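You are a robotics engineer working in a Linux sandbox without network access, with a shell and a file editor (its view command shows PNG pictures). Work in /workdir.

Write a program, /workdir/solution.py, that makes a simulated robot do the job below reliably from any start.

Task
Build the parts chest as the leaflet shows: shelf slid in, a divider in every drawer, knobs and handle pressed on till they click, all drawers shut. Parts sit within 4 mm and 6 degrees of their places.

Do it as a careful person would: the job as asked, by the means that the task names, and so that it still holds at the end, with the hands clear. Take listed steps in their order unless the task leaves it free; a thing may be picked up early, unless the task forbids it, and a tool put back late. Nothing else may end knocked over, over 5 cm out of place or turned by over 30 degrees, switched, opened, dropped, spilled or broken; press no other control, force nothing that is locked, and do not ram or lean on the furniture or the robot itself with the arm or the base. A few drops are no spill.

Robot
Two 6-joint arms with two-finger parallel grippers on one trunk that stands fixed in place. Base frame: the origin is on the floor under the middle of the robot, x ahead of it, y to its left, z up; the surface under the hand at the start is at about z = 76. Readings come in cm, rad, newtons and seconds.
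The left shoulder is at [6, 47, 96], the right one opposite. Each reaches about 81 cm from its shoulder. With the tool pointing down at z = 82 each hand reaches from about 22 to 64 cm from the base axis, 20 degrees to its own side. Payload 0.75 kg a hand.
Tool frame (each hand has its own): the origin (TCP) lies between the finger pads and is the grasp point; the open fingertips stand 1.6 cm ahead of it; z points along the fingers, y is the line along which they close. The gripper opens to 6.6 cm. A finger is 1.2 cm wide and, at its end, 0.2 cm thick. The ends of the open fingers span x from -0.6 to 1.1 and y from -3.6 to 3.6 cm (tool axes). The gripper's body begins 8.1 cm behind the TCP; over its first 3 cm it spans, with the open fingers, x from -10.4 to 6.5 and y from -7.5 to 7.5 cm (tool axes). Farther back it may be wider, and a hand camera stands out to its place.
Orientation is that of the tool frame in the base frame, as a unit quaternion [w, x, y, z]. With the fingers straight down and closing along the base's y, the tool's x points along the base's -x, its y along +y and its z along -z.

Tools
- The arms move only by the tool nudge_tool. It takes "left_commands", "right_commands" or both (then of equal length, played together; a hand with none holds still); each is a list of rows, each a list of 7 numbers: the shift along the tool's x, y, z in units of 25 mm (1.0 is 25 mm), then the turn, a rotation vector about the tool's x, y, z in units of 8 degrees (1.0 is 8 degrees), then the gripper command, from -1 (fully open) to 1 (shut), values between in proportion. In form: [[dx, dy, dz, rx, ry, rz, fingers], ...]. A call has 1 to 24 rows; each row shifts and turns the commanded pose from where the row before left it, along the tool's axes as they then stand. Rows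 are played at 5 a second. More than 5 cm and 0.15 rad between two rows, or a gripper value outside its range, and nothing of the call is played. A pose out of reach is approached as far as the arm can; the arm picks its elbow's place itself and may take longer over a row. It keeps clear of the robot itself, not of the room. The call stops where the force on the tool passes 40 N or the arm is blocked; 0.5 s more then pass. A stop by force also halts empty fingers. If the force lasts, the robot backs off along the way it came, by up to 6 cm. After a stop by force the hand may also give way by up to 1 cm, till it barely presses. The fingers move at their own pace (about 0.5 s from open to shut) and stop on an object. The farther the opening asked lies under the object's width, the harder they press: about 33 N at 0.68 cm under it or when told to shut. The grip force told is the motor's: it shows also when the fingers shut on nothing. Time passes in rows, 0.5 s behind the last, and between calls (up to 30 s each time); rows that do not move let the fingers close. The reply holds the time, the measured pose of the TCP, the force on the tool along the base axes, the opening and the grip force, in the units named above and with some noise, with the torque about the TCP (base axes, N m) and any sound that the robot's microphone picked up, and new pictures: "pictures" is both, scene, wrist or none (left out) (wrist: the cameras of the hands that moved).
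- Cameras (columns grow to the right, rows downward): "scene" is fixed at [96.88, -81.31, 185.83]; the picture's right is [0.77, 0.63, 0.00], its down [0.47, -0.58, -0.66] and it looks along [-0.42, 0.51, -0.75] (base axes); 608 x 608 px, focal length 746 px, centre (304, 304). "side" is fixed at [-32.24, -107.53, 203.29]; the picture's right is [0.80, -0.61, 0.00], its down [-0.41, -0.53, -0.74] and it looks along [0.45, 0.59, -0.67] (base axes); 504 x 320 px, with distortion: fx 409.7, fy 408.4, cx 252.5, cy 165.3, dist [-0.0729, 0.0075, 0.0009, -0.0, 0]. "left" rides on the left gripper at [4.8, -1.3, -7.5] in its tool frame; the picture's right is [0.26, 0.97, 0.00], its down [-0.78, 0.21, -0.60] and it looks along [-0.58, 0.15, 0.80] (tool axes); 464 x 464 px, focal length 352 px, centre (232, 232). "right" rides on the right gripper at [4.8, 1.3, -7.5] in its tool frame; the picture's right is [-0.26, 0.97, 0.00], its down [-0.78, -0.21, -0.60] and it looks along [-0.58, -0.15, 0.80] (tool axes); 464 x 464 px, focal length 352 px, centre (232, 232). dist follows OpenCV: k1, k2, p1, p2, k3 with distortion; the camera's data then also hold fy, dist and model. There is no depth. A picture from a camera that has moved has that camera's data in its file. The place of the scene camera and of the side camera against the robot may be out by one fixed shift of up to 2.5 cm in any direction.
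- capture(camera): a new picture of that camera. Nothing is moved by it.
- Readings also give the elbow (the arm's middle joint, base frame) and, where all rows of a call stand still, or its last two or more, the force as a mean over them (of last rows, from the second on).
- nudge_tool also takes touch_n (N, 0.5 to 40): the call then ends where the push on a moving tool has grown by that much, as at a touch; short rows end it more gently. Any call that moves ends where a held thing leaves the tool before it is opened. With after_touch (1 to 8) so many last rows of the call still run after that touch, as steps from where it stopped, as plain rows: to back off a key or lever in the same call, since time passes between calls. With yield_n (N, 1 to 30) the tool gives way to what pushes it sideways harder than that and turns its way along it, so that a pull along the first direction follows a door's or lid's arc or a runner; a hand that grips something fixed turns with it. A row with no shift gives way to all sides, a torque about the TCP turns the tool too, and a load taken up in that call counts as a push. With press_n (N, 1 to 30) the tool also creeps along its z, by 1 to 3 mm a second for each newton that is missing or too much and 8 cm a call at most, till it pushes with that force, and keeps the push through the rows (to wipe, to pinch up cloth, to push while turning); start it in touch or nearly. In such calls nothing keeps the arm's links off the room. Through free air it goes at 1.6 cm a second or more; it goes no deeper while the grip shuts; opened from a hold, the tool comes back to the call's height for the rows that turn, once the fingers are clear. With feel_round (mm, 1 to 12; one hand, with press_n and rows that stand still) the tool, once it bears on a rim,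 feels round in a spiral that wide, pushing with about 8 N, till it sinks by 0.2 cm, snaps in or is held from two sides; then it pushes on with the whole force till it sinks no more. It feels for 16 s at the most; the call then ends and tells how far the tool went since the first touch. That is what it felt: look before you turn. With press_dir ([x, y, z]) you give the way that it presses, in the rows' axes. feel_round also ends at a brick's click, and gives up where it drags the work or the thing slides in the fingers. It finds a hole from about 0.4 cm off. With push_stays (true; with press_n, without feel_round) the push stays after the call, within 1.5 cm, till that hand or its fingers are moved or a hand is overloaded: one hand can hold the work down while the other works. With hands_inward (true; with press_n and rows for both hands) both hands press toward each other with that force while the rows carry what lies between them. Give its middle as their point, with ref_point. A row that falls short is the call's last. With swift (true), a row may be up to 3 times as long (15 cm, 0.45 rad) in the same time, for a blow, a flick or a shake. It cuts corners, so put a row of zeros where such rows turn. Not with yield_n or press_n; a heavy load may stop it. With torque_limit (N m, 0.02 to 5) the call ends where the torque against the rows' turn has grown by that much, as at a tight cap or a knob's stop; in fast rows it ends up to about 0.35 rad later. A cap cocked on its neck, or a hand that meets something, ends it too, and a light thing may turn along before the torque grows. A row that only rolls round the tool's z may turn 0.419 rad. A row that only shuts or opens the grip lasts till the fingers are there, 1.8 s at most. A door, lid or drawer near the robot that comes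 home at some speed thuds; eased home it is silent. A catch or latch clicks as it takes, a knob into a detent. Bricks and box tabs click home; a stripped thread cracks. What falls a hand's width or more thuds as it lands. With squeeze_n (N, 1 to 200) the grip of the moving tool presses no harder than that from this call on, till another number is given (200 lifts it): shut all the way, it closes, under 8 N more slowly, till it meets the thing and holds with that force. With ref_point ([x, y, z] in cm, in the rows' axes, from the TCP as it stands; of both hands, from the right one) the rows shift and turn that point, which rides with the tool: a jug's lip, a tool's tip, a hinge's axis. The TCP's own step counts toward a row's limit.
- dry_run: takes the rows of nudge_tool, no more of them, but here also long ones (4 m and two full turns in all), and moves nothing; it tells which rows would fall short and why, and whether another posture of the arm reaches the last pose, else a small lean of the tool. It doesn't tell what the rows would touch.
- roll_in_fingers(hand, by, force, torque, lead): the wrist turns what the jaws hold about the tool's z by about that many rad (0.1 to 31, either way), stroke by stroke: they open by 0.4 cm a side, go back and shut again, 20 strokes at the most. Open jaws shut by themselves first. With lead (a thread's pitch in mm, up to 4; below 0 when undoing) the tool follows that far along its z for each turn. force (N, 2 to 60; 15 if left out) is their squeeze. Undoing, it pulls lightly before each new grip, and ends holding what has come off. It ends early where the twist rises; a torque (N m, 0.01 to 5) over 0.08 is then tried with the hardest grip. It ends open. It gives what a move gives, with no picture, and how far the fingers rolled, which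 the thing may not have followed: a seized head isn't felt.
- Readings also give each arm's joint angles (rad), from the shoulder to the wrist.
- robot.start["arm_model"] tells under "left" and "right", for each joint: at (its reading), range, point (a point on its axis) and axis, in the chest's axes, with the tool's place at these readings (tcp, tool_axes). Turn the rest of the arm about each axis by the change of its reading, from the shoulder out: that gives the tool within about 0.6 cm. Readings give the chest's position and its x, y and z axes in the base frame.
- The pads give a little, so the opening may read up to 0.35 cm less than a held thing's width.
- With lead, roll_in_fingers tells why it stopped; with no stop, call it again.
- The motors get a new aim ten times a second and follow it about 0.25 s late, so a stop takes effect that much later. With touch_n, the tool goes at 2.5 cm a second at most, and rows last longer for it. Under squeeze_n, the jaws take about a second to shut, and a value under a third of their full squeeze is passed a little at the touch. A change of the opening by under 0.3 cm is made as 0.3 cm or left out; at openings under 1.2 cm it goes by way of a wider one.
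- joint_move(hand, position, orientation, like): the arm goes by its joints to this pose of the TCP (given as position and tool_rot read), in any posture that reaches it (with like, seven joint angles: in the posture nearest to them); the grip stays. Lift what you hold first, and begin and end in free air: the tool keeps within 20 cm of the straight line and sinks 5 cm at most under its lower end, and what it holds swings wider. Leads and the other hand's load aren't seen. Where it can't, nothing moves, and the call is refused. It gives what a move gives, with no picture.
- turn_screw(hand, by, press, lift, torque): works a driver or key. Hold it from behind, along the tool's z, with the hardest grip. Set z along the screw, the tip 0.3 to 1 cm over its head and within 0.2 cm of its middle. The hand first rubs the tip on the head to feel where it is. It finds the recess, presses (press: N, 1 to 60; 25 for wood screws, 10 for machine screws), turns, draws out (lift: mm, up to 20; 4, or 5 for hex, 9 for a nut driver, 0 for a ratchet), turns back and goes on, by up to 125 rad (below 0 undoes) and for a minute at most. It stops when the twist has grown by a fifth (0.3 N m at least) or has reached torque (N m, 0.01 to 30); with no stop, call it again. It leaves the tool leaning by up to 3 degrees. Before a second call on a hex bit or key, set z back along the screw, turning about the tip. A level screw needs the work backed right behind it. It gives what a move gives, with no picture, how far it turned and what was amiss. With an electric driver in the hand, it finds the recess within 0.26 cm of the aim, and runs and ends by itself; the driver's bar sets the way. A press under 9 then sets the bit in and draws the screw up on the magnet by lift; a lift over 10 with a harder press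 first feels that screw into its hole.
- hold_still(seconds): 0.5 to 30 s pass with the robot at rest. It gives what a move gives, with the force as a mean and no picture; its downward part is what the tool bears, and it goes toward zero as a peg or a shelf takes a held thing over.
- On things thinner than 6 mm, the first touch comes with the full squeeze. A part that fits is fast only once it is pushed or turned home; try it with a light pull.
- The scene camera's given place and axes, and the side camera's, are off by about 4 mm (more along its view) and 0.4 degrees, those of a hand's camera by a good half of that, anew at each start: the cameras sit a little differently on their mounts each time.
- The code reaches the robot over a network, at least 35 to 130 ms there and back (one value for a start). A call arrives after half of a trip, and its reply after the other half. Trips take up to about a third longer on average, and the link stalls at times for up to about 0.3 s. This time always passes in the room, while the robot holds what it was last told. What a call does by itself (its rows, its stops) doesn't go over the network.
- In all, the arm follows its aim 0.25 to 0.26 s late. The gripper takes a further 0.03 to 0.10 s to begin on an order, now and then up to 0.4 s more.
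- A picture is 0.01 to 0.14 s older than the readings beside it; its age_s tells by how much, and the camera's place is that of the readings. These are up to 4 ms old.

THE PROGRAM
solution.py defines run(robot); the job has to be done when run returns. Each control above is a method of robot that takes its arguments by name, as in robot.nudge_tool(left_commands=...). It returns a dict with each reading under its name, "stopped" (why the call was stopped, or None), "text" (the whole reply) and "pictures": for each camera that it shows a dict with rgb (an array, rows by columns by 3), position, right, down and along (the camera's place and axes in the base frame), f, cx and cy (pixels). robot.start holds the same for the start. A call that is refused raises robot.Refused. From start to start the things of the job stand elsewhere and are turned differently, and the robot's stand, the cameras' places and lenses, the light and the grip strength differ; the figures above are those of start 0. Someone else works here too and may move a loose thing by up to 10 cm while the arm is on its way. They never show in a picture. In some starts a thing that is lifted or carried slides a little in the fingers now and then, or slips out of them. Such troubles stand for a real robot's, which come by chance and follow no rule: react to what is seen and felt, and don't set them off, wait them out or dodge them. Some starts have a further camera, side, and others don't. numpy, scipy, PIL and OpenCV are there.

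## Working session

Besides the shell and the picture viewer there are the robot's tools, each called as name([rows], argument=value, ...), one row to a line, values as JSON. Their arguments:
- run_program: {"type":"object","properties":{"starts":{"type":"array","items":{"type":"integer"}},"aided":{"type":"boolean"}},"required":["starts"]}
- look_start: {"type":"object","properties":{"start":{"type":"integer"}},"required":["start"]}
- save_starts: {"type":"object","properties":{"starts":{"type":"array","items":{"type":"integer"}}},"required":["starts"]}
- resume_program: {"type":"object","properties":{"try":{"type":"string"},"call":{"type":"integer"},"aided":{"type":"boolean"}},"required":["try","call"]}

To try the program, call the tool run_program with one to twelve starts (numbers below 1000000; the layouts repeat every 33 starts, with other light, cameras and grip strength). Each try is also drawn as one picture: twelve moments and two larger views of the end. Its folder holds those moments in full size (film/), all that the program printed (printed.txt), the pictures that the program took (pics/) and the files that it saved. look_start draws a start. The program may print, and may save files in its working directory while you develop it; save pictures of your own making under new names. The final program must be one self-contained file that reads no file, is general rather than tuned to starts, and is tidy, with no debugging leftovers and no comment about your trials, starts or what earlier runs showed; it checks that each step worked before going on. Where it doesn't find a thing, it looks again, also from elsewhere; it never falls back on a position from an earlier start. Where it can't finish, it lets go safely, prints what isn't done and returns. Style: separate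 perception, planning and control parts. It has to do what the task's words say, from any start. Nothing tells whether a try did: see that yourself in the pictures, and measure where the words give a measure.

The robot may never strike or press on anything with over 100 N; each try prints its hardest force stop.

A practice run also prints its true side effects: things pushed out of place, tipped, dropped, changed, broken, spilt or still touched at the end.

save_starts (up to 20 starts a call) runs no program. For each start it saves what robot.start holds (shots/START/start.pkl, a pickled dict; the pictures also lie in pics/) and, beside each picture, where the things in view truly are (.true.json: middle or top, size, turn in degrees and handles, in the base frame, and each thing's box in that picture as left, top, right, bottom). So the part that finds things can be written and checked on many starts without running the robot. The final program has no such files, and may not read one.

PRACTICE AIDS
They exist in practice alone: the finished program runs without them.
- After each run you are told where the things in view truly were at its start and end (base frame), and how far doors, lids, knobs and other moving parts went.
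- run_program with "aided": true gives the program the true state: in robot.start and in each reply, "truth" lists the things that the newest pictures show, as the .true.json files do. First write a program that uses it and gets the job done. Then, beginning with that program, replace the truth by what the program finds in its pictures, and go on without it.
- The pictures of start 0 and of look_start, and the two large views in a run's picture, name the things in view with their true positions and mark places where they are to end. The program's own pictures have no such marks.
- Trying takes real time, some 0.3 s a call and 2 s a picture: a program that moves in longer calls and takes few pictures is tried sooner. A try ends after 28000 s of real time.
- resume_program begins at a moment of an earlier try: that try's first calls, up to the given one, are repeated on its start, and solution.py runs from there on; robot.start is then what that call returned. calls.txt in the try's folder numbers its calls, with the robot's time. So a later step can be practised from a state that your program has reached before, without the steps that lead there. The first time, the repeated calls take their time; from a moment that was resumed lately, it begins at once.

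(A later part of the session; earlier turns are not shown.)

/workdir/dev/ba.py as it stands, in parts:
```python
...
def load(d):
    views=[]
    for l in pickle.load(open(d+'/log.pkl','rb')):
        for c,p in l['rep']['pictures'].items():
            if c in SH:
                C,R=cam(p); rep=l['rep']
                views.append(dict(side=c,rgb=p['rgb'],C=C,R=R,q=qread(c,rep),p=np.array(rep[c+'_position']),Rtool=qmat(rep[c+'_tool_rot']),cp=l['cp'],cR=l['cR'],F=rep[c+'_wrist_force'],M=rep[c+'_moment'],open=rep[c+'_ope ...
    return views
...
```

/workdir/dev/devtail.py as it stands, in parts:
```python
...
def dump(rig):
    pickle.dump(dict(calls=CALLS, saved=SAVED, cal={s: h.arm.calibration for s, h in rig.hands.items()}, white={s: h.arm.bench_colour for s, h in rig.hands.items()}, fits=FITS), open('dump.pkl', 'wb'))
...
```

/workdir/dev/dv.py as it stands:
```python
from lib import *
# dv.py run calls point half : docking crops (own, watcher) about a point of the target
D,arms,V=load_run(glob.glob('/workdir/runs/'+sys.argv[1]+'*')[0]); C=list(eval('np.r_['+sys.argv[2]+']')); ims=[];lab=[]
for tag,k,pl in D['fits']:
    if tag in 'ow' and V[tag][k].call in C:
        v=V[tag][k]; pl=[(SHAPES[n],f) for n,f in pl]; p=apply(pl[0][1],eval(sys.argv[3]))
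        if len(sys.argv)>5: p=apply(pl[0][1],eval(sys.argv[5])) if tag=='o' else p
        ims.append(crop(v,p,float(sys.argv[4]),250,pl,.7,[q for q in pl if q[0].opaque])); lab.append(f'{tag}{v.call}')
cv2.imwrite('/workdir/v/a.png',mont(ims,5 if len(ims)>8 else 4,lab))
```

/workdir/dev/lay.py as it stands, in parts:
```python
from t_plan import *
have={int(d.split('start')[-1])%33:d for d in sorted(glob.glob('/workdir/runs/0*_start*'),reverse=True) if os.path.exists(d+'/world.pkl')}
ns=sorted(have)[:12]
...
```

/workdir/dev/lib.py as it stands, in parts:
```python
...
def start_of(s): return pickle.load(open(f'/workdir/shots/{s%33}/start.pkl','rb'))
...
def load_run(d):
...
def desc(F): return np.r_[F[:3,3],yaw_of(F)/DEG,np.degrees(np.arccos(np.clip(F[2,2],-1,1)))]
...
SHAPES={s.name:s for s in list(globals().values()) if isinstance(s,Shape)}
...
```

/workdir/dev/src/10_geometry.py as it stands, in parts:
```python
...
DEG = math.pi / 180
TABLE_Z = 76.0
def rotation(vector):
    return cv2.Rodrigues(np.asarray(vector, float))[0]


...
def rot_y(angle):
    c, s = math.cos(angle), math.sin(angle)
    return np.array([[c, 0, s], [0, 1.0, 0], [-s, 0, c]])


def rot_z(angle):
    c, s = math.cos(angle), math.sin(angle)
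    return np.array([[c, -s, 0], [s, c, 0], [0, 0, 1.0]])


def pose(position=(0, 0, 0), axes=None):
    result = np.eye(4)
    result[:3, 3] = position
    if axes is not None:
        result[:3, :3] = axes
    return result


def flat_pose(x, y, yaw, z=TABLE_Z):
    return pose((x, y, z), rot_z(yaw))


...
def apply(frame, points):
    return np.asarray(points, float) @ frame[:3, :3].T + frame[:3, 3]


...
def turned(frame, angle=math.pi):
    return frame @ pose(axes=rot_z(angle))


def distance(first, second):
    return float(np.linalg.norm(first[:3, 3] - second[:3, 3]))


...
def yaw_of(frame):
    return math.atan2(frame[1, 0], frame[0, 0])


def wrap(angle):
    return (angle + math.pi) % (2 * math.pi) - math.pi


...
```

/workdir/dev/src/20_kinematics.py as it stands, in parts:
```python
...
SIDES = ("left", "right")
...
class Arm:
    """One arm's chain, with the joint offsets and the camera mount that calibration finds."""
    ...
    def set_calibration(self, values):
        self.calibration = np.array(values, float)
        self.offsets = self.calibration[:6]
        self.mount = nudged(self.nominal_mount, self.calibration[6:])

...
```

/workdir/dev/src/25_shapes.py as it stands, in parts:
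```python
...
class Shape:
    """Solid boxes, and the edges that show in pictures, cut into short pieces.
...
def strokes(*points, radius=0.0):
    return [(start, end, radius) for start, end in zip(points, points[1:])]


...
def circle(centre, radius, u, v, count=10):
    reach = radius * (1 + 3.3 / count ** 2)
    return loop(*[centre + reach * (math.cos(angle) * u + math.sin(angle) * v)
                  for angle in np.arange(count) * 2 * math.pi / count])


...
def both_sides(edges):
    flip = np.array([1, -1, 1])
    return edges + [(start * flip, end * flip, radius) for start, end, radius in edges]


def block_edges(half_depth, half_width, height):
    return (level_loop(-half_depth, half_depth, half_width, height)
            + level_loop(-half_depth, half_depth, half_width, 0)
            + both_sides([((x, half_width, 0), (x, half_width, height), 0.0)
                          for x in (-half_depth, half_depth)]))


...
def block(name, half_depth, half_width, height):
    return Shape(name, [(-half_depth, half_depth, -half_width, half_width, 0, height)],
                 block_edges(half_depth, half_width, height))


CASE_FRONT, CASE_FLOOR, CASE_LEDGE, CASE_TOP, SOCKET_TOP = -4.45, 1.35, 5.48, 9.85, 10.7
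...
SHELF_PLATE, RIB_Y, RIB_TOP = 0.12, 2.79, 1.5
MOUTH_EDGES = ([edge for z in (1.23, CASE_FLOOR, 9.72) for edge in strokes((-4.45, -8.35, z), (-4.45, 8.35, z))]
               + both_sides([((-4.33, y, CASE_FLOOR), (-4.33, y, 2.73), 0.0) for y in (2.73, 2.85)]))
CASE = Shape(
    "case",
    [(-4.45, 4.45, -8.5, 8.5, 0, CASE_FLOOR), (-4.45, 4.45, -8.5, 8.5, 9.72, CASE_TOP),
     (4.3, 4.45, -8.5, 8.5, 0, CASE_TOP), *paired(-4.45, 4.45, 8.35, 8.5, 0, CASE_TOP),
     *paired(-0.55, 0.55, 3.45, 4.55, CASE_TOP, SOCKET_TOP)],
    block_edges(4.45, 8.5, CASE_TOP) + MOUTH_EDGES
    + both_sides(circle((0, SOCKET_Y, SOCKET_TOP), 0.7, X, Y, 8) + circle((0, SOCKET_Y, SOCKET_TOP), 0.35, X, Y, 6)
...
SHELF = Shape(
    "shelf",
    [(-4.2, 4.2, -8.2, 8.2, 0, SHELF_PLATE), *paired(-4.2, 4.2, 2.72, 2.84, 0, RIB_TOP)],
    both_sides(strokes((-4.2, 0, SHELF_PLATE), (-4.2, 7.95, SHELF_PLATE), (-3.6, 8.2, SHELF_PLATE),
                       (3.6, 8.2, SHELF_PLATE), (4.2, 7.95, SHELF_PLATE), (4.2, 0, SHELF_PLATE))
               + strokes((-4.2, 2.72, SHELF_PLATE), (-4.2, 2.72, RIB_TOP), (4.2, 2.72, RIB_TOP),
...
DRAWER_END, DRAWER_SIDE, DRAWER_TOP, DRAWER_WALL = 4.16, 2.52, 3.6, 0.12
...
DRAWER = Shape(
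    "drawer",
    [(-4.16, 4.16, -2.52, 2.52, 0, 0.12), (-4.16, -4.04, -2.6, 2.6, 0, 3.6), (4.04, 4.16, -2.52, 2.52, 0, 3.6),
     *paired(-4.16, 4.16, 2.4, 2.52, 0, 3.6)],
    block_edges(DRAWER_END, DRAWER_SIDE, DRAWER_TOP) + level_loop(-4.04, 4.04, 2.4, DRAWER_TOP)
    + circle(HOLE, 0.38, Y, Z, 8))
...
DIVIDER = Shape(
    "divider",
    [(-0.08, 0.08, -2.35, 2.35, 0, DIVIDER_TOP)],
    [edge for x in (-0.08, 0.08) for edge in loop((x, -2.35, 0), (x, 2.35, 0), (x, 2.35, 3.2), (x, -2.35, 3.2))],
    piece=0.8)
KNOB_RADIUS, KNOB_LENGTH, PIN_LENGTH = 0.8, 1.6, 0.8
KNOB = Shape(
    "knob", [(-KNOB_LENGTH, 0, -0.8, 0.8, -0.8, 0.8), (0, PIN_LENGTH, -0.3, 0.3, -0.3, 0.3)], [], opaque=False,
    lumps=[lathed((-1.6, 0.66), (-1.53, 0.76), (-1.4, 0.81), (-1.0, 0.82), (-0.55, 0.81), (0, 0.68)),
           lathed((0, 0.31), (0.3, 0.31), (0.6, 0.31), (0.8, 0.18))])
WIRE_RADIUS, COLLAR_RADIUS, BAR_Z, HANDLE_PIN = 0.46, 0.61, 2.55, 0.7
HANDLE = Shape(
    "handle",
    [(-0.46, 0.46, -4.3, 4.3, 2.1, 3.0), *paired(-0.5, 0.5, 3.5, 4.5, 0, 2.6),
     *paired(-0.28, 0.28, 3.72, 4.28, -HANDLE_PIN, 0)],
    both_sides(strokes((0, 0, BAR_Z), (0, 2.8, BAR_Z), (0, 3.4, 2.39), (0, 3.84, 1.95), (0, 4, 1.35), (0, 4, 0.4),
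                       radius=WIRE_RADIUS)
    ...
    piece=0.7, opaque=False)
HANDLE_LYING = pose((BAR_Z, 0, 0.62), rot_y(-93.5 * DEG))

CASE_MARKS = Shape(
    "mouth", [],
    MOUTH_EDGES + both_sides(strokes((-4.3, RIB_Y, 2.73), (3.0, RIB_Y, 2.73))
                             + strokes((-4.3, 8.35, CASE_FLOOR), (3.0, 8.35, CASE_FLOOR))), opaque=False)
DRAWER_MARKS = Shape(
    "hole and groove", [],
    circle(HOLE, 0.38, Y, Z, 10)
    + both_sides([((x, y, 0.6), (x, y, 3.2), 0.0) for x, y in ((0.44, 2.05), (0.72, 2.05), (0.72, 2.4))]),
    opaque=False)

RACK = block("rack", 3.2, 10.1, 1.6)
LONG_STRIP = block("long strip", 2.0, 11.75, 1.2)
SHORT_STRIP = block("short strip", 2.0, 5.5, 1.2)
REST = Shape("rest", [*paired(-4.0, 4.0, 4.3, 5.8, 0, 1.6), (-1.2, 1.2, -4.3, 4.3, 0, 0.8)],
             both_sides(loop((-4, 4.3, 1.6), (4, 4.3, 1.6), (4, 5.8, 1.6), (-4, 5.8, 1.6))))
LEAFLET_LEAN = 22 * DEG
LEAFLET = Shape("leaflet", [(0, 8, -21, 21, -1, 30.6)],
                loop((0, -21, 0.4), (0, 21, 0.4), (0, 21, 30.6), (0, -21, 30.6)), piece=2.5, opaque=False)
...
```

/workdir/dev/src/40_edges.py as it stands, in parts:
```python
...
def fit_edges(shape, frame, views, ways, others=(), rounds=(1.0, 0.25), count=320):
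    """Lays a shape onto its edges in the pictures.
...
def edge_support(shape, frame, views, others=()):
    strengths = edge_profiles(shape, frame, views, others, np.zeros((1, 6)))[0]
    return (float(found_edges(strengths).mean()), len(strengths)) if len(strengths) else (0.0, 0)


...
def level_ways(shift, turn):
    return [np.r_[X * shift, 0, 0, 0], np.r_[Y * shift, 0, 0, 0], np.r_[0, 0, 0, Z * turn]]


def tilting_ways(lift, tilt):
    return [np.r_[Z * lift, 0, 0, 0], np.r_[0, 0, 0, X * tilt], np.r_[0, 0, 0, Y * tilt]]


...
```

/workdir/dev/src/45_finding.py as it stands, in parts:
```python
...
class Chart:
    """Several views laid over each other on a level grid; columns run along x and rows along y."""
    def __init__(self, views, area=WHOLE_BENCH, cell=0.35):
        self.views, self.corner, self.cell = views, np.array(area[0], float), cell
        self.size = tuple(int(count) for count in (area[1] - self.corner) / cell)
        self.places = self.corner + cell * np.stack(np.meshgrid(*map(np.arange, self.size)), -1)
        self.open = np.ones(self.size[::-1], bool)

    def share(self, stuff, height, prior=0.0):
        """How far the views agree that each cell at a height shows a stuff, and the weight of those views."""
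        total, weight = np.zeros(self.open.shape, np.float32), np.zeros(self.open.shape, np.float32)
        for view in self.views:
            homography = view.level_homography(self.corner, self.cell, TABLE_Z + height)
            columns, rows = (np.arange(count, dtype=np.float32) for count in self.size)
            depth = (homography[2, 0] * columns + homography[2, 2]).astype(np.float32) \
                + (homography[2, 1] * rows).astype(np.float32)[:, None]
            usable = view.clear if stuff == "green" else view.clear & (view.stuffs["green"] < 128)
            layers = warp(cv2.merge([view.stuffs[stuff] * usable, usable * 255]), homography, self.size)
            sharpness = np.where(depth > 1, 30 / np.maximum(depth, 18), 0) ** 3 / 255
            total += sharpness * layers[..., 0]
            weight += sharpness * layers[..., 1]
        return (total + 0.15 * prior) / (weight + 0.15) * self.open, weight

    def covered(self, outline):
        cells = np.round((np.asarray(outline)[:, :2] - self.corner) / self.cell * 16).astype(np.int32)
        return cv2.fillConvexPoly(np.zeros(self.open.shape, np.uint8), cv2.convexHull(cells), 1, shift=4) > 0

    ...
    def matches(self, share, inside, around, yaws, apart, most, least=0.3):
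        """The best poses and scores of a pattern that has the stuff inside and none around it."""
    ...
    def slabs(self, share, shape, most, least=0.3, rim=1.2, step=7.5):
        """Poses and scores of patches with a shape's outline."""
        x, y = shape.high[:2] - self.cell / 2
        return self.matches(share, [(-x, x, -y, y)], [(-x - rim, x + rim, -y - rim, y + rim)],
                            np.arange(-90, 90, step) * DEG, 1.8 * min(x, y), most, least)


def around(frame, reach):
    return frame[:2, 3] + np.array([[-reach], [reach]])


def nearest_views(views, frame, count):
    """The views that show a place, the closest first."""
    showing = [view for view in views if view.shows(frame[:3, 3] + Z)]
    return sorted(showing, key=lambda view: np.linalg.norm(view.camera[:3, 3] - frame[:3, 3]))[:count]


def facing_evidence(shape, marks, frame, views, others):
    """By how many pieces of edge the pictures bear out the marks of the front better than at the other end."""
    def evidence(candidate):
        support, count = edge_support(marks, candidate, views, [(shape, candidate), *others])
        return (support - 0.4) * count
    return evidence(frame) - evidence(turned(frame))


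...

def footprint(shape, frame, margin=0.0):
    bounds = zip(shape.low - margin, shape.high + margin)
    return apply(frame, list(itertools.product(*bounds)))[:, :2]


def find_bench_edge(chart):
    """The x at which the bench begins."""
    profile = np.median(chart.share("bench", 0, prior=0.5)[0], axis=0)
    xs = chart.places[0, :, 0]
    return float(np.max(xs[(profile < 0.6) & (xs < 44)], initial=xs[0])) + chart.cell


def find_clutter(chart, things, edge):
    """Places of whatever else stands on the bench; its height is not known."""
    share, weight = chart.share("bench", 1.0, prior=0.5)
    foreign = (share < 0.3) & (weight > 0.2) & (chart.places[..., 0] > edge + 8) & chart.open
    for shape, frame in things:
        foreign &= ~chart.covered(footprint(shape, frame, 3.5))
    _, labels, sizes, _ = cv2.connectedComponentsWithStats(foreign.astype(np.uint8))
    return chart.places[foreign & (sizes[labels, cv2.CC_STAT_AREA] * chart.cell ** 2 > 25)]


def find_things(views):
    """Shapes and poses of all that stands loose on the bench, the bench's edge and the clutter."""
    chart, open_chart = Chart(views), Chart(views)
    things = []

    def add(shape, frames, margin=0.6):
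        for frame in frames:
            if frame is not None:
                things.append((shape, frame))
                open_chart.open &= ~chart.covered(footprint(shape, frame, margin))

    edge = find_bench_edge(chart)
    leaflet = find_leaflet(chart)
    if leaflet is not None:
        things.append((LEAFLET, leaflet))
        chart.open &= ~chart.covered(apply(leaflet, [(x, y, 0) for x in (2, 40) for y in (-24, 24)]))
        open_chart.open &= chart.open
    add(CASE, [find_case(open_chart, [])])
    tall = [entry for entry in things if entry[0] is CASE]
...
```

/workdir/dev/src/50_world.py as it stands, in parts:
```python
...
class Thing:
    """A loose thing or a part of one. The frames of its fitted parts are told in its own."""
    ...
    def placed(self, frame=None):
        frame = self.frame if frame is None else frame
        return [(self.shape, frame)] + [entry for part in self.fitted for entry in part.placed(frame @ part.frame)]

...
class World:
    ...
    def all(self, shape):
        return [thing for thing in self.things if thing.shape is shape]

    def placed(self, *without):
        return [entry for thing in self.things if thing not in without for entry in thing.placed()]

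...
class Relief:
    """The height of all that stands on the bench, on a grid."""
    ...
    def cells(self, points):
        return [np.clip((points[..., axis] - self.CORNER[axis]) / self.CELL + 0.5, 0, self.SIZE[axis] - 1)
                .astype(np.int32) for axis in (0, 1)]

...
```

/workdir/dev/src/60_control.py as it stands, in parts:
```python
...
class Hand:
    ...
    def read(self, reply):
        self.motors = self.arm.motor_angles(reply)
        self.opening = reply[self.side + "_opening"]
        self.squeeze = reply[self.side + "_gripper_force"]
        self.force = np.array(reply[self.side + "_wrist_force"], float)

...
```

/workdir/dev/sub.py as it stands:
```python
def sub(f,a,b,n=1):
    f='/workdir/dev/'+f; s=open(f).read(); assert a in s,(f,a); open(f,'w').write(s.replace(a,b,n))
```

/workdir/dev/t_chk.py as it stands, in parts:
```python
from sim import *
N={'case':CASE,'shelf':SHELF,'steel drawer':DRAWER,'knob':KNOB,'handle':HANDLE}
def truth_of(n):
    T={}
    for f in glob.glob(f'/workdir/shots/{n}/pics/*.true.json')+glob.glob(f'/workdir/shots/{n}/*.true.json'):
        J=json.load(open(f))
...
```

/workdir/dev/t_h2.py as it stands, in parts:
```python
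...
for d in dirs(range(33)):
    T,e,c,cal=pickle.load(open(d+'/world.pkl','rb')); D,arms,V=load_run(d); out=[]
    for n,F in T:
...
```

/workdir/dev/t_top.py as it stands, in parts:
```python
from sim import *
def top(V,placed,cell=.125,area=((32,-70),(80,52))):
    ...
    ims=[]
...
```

View /workdir/v/a.png

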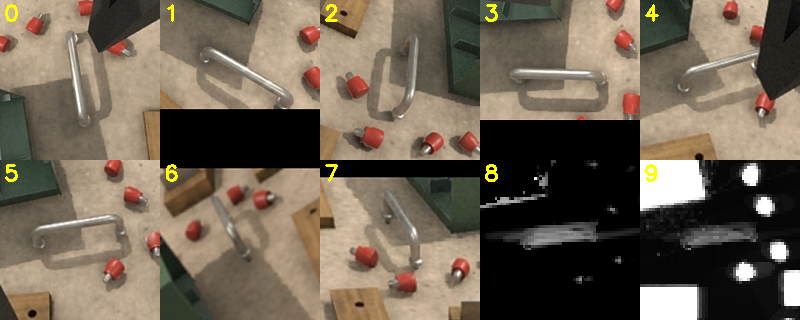

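```bash
cd /workdir/dev
python3 - <<'E'
from sub import sub
import re
sub('src/25_shapes.py','''CASE_MARKS = Shape(
    "mouth", [],
    MOUTH_EDGES + both_sides(strokes((-4.3, RIB_Y, 2.73), (3.0, RIB_Y, 2.73))
                             + strokes((-4.3, 8.35, CASE_FLOOR), (3.0, 8.35, CASE_FLOOR))), opaque=False)
''','''CASE_MARKS = Shape(
    "floor and ribs", [],
    SILL_EDGES + both_sides(strokes((-4.3, RIB_Y, 2.73), (3.0, RIB_Y, 2.73))
                            + strokes((-4.3, 8.35, CASE_FLOOR), (3.0, 8.35, CASE_FLOOR))), opaque=False)
''')
sub('src/25_shapes.py','''MOUTH_EDGES = ([edge for z in (1.23, CASE_FLOOR, 9.72) for edge in strokes((-4.45, -8.35, z), (-4.45, 8.35, z))]
               + both_sides(''','''SILL_EDGES = ([edge for z in (1.23, CASE_FLOOR) for edge in strokes((-4.45, -8.35, z), (-4.45, 8.35, z))]
              + both_sides(''')
sub('src/25_shapes.py',"block_edges(4.45, 8.5, CASE_TOP) + MOUTH_EDGES","block_edges(4.45, 8.5, CASE_TOP) + SILL_EDGES + strokes((-4.45, -8.35, 9.72), (-4.45, 8.35, 9.72))")
sub('src/25_shapes.py',"HANDLE_LYING = pose((BAR_Z, 0, 0.62), rot_y(-93.5 * DEG))","HANDLE_LYING, HANDLE_STANDING = pose((BAR_Z, 0, 0.62), rot_y(-93.5 * DEG)), pose(Z * HANDLE_PIN)")
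sub('src/25_shapes.py','''RACK = block("rack", 3.2, 10.1, 1.6)
''','''RACK = block("rack", 3.2, 10.1, 1.6)
SLOTS = [pose((0, y, 0.8), rot_z(math.pi / 2)) for y in 3.2 * np.arange(-2.5, 3)]
''')
s=open('src/45_finding.py').read()
head=s[:s.index('def facing_evidence')]
tail='''def footprint(shape, frame, margin=0.0):
    bounds = zip(shape.low - margin, shape.high + margin)
    return apply(frame, list(itertools.product(*bounds)))[:, :2]


def facing_evidence(shape, frame, views, others):
    """By how many pieces of edge the pictures bear out the marks of the front better than at the other end."""
    marks, chance = (CASE_MARKS, 0.68) if shape is CASE else (DRAWER_MARKS, 0.4)

    def evidence(candidate):
        support, count = edge_support(marks, candidate, views, [(shape, candidate), *others])
        return (support - chance) * count
    return evidence(frame) - evidence(turned(frame))


def best_fits(fits, least, most=1):
    """The frames of the best supported fits that do not lie on one another."""
    frames = []
    for frame, support, count in sorted(fits, key=lambda fit: 2 / (fit[2] + 1) - fit[1]):
        if support > least and count >= 12 and all(distance(frame, other) > 1.3 for other in frames):
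            frames.append(frame)
    return frames[:most]


def aim_knob(views, middle):
    """The fit of a knob that lies on its side near a place: the red body, and the way its steel pin points."""
    chart = Chart(views, around(pose(middle), 2.6), 0.1)
    red, steel = (chart.share(stuff, middle[2] - TABLE_Z)[0] for stuff in ("red", "steel"))
    centre = middle[:2]
    for reach in (1.6, 1.2):
        weights = red ** 4 * (np.linalg.norm(chart.places - centre, axis=2) < reach) + 1e-9
        centre = np.tensordot(weights, chart.places, 2) / weights.sum()
    offsets = chart.places - centre
    pin = steel ** 2 * (np.abs(np.linalg.norm(offsets, axis=2) - 1.3) < 0.3)
    bearings = np.arctan2(offsets[..., 1], offsets[..., 0])
    yaws = np.arange(0, 360, 6) * DEG
    scores = np.array([np.sum(pin * np.exp(12 * np.cos(bearings - yaw) - 12)) for yaw in yaws])
    peaks = np.flatnonzero((scores >= np.roll(scores, 1)) & (scores >= np.roll(scores, -1)))
    fits = [fit_edges(KNOB, flat_pose(*centre, yaws[peak], middle[2]) @ pose(X * KNOB_LENGTH / 2),
                      views[:3], level_ways(0.12, 7 * DEG), count=160)
            for peak in sorted(peaks, key=lambda index: -scores[index])[:3]]
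    return max(fits, key=lambda fit: fit[1])


def redness(views, middle):
    """How far the pictures agree that a knob's red body is at a place, from 0 to 1."""
    chart = Chart(views, around(pose(middle), 0.45), 0.15)
    return float(chart.share("red", middle[2] - TABLE_Z)[0].mean())


class Finder:
    """Searches views of the bench for things, leaving out the places of those that are known."""

    def __init__(self, views, known=()):
        self.views, self.known, self.chart = views, list(known), Chart(views)

    def find(self, shape, most):
        searches = {LEAFLET: self.leaflet, CASE: self.case, DRAWER: self.drawers, SHELF: self.shelf, REST: self.rest,
                    HANDLE: self.handle, KNOB: self.knobs, DIVIDER: self.dividers}
        frames = searches[shape](most) if shape in searches else self.plank(shape)
        self.known += [(shape, frame) for frame in frames]
        return frames

    def share(self, stuff, height, without=(), margin=0.8, prior=0.0):
        """A stuff's share in the chart, blank under the leaflet and under known things of some shapes."""
        share = self.chart.share(stuff, height, prior)[0]
        for shape, frame in self.known:
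            if shape is LEAFLET:
                share[self.chart.covered(apply(frame, [(x, y, 0) for x in (1, 40) for y in (-24, 24)]))] = 0
            elif shape in without:
                share[self.chart.covered(footprint(shape, frame, margin))] = 0
        return share

    def blockers(self):
        return [entry for entry in self.known if entry[0] in (CASE, DRAWER)]

    def fit(self, shape, frame, ways, count=4, rounds=(1.0, 0.25)):
        views = nearest_views(self.views, frame @ pose(shape.middle), count)
        return fit_edges(shape, frame, views, ways, self.blockers(), rounds)

    def leaflet(self, most):
        share = 1 - self.share("bench", 0.3, prior=0.3) ** 0.5
        found = self.chart.matches(share, [(0, 7, -20.5, 20.5)], [(-4, 7, -25, 25)], np.arange(-30, 31, 3) * DEG, 30, most)
        return [fit_edges(LEAFLET, flat @ pose(axes=rot_y(LEAFLET_LEAN)), self.views, level_ways(0.7, 1.5 * DEG))[0]
                for flat, _ in found]

    def case(self, most):
        found = self.chart.slabs(self.share("green", CASE_TOP, prior=0.6) ** 3, CASE, most)
        frames = best_fits([self.fit(CASE, flat, level_ways(0.5, 3 * DEG), 8) for flat, _ in found], 0.45)
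        return [frame if facing_evidence(CASE, frame, self.views, []) > 0 else turned(frame) for frame in frames]

    def drawers(self, most):
        share = self.share("steel", DRAWER_TOP, (CASE, DRAWER, SHELF, RACK), 0.3) ** 1.5
        fits = [self.fit(DRAWER, flat, level_ways(0.3, 4 * DEG))
                for flat, _ in self.chart.slabs(share, DRAWER, most + 4, rim=0.9)]
        return [frame if facing_evidence(DRAWER, frame, nearest_views(self.views, frame, 4), self.blockers())
                + 6 * frame[0, 0] > 0 else turned(frame) for frame in best_fits(fits, 0.55, most)]

    def shelf(self, most):
        """The shelf may lie on the bench, on its rest or aslant with one edge on each."""
        ways = level_ways(0.4, 3 * DEG) + tilting_ways(0.3, 4 * DEG)
        starts = [pose(Z * 0.2), pose(Z * 1.6)] + [pose(Z * height, rotation(sign * tilt * DEG * axis)) for sign in (1, -1)
                                                  for height, tilt, axis in ((0.9, 11, Y), (1.5, 20, Y), (1.0, 7, X))]
        return best_fits([self.fit(SHELF, flat @ start, ways, rounds=(1.0, 0.5, 0.2)) for start in starts for flat, _ in
                          self.chart.slabs(self.share("steel", 1.2, (CASE, DRAWER, RACK)), SHELF, most)], 0.55)

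    def handle(self, most):
        """The handle lies on its side or stands on its pins."""
        fits, bar = [], (-0.2, 0.2, -3.2, 3.2)
        for stance, bars in ((HANDLE_LYING, [bar, (0.5, 2.6, 3.8, 4.2), (0.5, 2.6, -4.2, -3.8)]), (HANDLE_STANDING, [bar])):
            share = np.sqrt(self.share("steel", apply(stance, Z * BAR_Z)[2], (CASE, DRAWER, SHELF, RACK), 0.5))
            wide = cv2.morphologyEx(share, cv2.MORPH_OPEN, np.ones((int(2.2 / self.chart.cell),) * 2))
            found = self.chart.matches(share - wide, bars, [(-1.5, bars[-1][1] + 1.5, -5.4, 5.4)],
                                       np.arange(0, 360, 7.5) * DEG, 3, 3, 0.3)
            fits += [self.fit(HANDLE, flat @ stance, level_ways(0.25, 4 * DEG), 6) for flat, _ in found]
        return best_fits(fits, 0.68, most)

    def knobs(self, most):
        """A knob lies on the bench or on one of the strips."""
        raised = np.any([np.zeros(self.chart.size[::-1], bool)] + [
            self.chart.covered(footprint(*entry)) for entry in self.known if entry[0] in (LONG_STRIP, SHORT_STRIP)], 0)
        heights = KNOB_RADIUS + raised * LONG_STRIP.high[2]
        share = sum(self.share("red", height, (KNOB,), 0.2) * (heights == height) for height in np.unique(heights))
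        found = self.chart.matches(share, [(-0.5, 0.5, -0.5, 0.5)], [(-2.2, 2.2, -2.2, 2.2)], [0.0], 1.6, most, 0.4)
        return [aim_knob(nearest_views(self.views, flat, 4), flat[:3, 3] + Z * heights[self.chart.cell_at(flat)])[0]
                for flat, _ in found]

    def dividers(self, most):
        """The dividers stand in the slots of the rack."""
        taken = [frame for shape, frame in self.known if shape is DIVIDER]
        slots = [rack @ slot for shape, rack in self.known if shape is RACK for slot in SLOTS]
        return best_fits([self.fit(DIVIDER, slot, level_ways(0.1, 1 * DEG)) for slot in slots
                          if all(distance(slot, frame) > 1.6 for frame in taken)], 0.5, most)

    def woodwork(self):
        share = np.sqrt(self.share("wood", 1.3, (LONG_STRIP, RACK, SHORT_STRIP), 1.2, prior=0.1))
        return share * (self.chart.places[..., 1] < 30)

    def plank(self, shape):
        share = self.woodwork()
        if shape is RACK:
            share = cv2.morphologyEx(share, cv2.MORPH_CLOSE, np.ones((4, 4)))
        return [self.fit(shape, flat, level_ways(0.3, 2 * DEG))[0] for flat, _ in self.chart.slabs(share, shape, 1, step=4)]

    def rest(self, most):
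        rails = [(-3.8, 3.8, 4.4, 5.7), (-3.8, 3.8, -5.7, -4.4), (-1, 1, -4.4, 4.4)]
        found = self.chart.matches(self.woodwork(), rails, [(-5, 5, -7, 7)], np.arange(-90, 90, 5) * DEG, 9, most, 0.25)
        return [flat for flat, _ in found]

    def bench_edge(self):
        """The x at which the bench begins."""
        profile = np.median(self.chart.share("bench", 0, prior=0.5)[0], axis=0)
        xs = self.chart.places[0, :, 0]
        return float(np.max(xs[(profile < 0.6) & (xs < 44)], initial=xs[0])) + self.chart.cell

    def clutter(self, edge):
        """Places of whatever else stands on the bench; its height is not known."""
        chart = self.chart
        share, weight = chart.share("bench", 1.0, prior=0.5)
        foreign = (share < 0.3) & (weight > 0.2) & (chart.places[..., 0] > edge + 8)
        for shape, frame in self.known:
            foreign &= ~chart.covered(footprint(shape, frame, 3.5))
            if shape is LEAFLET:
                foreign &= ~chart.covered(apply(frame, [(x, y, 0) for x in (1, 40) for y in (-24, 24)]))
        _, labels, sizes, _ = cv2.connectedComponentsWithStats(foreign.astype(np.uint8))
        return chart.places[foreign & (sizes[labels, cv2.CC_STAT_AREA] * chart.cell ** 2 > 25)]

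    def blind_spots(self):
        """Places beside the case that it hides from all the views."""
        chart = self.chart
        blind = chart.share("red", KNOB_RADIUS)[1] < 0.25
        return np.vstack([np.zeros((0, 2))] + [
            chart.places[blind & chart.covered(footprint(CASE, frame, 9)) & ~chart.covered(footprint(CASE, frame, 1.2))]
            for shape, frame in self.known if shape is CASE])
'''
head=head.replace("        self.open = np.ones(self.size[::-1], bool)\n","""
    def cell_at(self, frame):
        return tuple(np.round((frame[:2, 3] - self.corner) / self.cell).astype(int)[::-1])
""").replace("np.zeros(self.open.shape, np.float32), np.zeros(self.open.shape, np.float32)","np.zeros((2, *self.size[::-1]), np.float32)").replace(" * self.open, weight",", weight").replace("self.open.shape","self.size[::-1]")
open('src/45_finding.py','w').write(head+tail)
E
cat > t_plan.py <<'E'
from lib import *
import lib
STOCK={LEAFLET:1,CASE:1,LONG_STRIP:1,RACK:1,SHORT_STRIP:1,REST:1,DIVIDER:6,DRAWER:6,SHELF:1,KNOB:6,HANDLE:1}
def world_of(d,redo=False):
    f=d+'/world.pkl'
    if redo or not os.path.exists(f):
        D,arms,V=load_run(d); F=Finder(V['tour'][:24])
        for s,n in STOCK.items(): F.find(s,n)
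        e=F.bench_edge()
        pickle.dump(([(s.name,T) for s,T in F.known],e,F.clutter(e),{k:a.calibration for k,a in arms.items()},F.blind_spots()),open(f,'wb'))
    T,e,c,cal,*b=pickle.load(open(f,'rb'))
    arms={k:Arm(k,start_of(int(d.split('start')[-1]))) for k in SIDES}
    for k in arms: arms[k].set_calibration(cal[k])
    w=World([Thing(SHAPES[n],F) for n,F in T],e,c)
    if b and len(T)<sum(STOCK.values())-1+len(w.all(REST)): w.blind=b[0]
    return w,arms
def rimg(w,extra=(),k=.62):
    R=Relief(w.placed()+list(extra),w.clutter)
    im=cv2.applyColorMap(np.clip(np.sqrt(R.heights)*60,0,255).astype(np.uint8),cv2.COLORMAP_JET); im[:,:int((w.edge-26)/.2)]=0
    for sh,F in w.placed()+list(extra):
        if sh in (DRAWER,CASE): cv2.circle(im,tuple(int(c) for c in R.cells(apply(F,(-4.3,0,0)))),3,(255,255,255),-1)
    return cv2.resize(np.ascontiguousarray(im.transpose(1,0,2)[::-1,::-1][20:-30,80:-50]),None,fx=k,fy=k,interpolation=cv2.INTER_AREA)
def dirs(ns):
    have={int(d.split('start')[-1])%33:d for d in sorted(glob.glob('/workdir/runs/0*_start*'),reverse=True) if os.path.exists(d+'/world.pkl')}
    return [have[n] for n in ns if n in have]
E
sed -i 's/^from sim import/from t_plan import/' t_chk.py t_top.py t_crop.py
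cat > t_worlds.py <<'E'
from t_chk import *
for d in dirs(eval('np.r_['+sys.argv[1]+']')):
    t0=time.time(); w,arms=world_of(d,True); n=int(d.split('start')[-1])%33; V=load_run(d)[2]['tour']
    sup=lambda s:'%.2f'%min([edge_support(s,t.frame,nearest_views(V,t.frame,4),[p for p in w.placed(t) if p[0] in (CASE,DRAWER)])[0] for t in w.all(s)],default=0)
    T=[t for t in truth_of(n) if 'case' in t['name']][0]; ok=abs(wrap((T['yaw']+90)*DEG-yaw_of(w.all(CASE)[0].frame)))<1
    print(n,{s.name:len(w.all(s)) for s,k in STOCK.items() if len(w.all(s))!=k and s is not REST} or '','' if ok else 'FACING',*map(sup,(DIVIDER,DRAWER,SHELF,KNOB,HANDLE)),'tilt%d'%desc(w.all(SHELF)[0].frame)[4] if w.all(SHELF) else '','K'*sum(t.frame[2,3]>77.5 for t in w.all(KNOB)),'D?'*sum(t.frame[0,0]<.6 for t in w.all(DRAWER)),end=' ;; ' if n%2==0 else '\n',flush=True)
E
time (python3 t_worlds.py 0:16 > /tmp/f1.txt 2>&1 & python3 t_worlds.py 16:33 > /tmp/f2.txt 2>&1; wait); cat /tmp/f1.txt /tmp/f2.txt | tail -30; python3 t_chk.py
```

```text
0   0.77 0.90 0.97 0.96 0.92 tilt9   ;; 1   0.83 0.94 0.99 0.93 0.90 tilt1  
2   0.80 0.94 0.99 0.88 0.86 tilt7   ;; 3   0.82 0.89 0.99 0.92 0.80 tilt1  
4   0.76 0.93 0.99 0.89 0.94 tilt8   ;; 5   0.82 0.94 1.00 0.88 0.82 tilt6  
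6   0.79 0.92 1.00 0.93 0.82 tilt8   ;; 7   0.79 0.90 0.97 0.91 0.97 tilt0  
8   0.79 0.94 0.98 0.93 0.83 tilt7   ;; 9   0.84 0.96 0.99 0.92 0.98 tilt2  
10   0.68 0.90 0.97 0.91 0.84 tilt9   ;; 11   0.81 0.93 0.96 0.89 0.84 tilt1  
12   0.83 0.92 0.95 0.88 0.83 tilt1   ;; 13   0.81 0.90 0.97 0.93 0.98 tilt6  
14   0.79 0.94 1.00 0.89 0.89 tilt12   ;; 15   0.77 0.88 0.97 0.92 0.84 tilt7  
16   0.77 0.94 0.98 0.91 0.90 tilt7   ;; 17 {'knob': 5}  0.79 0.93 1.00 0.92 0.75 tilt8  
18   0.77 0.93 0.97 0.85 0.79 tilt8   ;; 19   0.77 0.92 0.96 0.97 0.87 tilt6  
20   0.80 0.88 0.99 0.92 0.82 tilt1   ;; 21   0.83 0.91 0.97 0.93 0.91 tilt7  
22   0.78 0.91 0.88 0.88 0.92 tilt7   ;; 23   0.80 0.66 0.99 0.95 0.93 tilt19  
24   0.83 0.92 0.99 0.92 0.85 tilt6   ;; 25   0.84 0.90 0.95 0.93 0.84 tilt1  
26   0.82 0.88 0.92 0.85 0.80 tilt1   ;; 27   0.81 0.94 0.99 0.96 0.66 tilt11  
28   0.82 0.91 0.98 0.90 0.88 tilt1   ;; 29   0.82 0.93 0.98 0.91 0.92 tilt7  
30   0.76 0.92 0.98 0.92 0.79 tilt1   ;; 31   0.80 0.93 0.98 0.95 0.90 tilt1  
32   0.76 0.89 0.98 0.94 0.81 tilt5   ;; 17 [1, 1, 6, 5, 1] 2 0 []
real	1m8.884s
user	2m7.405s
sys	0m0.851s
```

```bash
cd /workdir/dev; wc -l src/*
```

```text
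    15 src/00_head.py
   122 src/10_geometry.py
   124 src/20_kinematics.py
   183 src/25_shapes.py
   189 src/30_views.py
   198 src/40_edges.py
   252 src/45_finding.py
   112 src/50_world.py
    50 src/52_grips.py
   161 src/55_routes.py
   123 src/57_fittings.py
   168 src/60_control.py
   164 src/70_skills.py
   127 src/75_docking.py
   231 src/80_job.py
  2219 total
```

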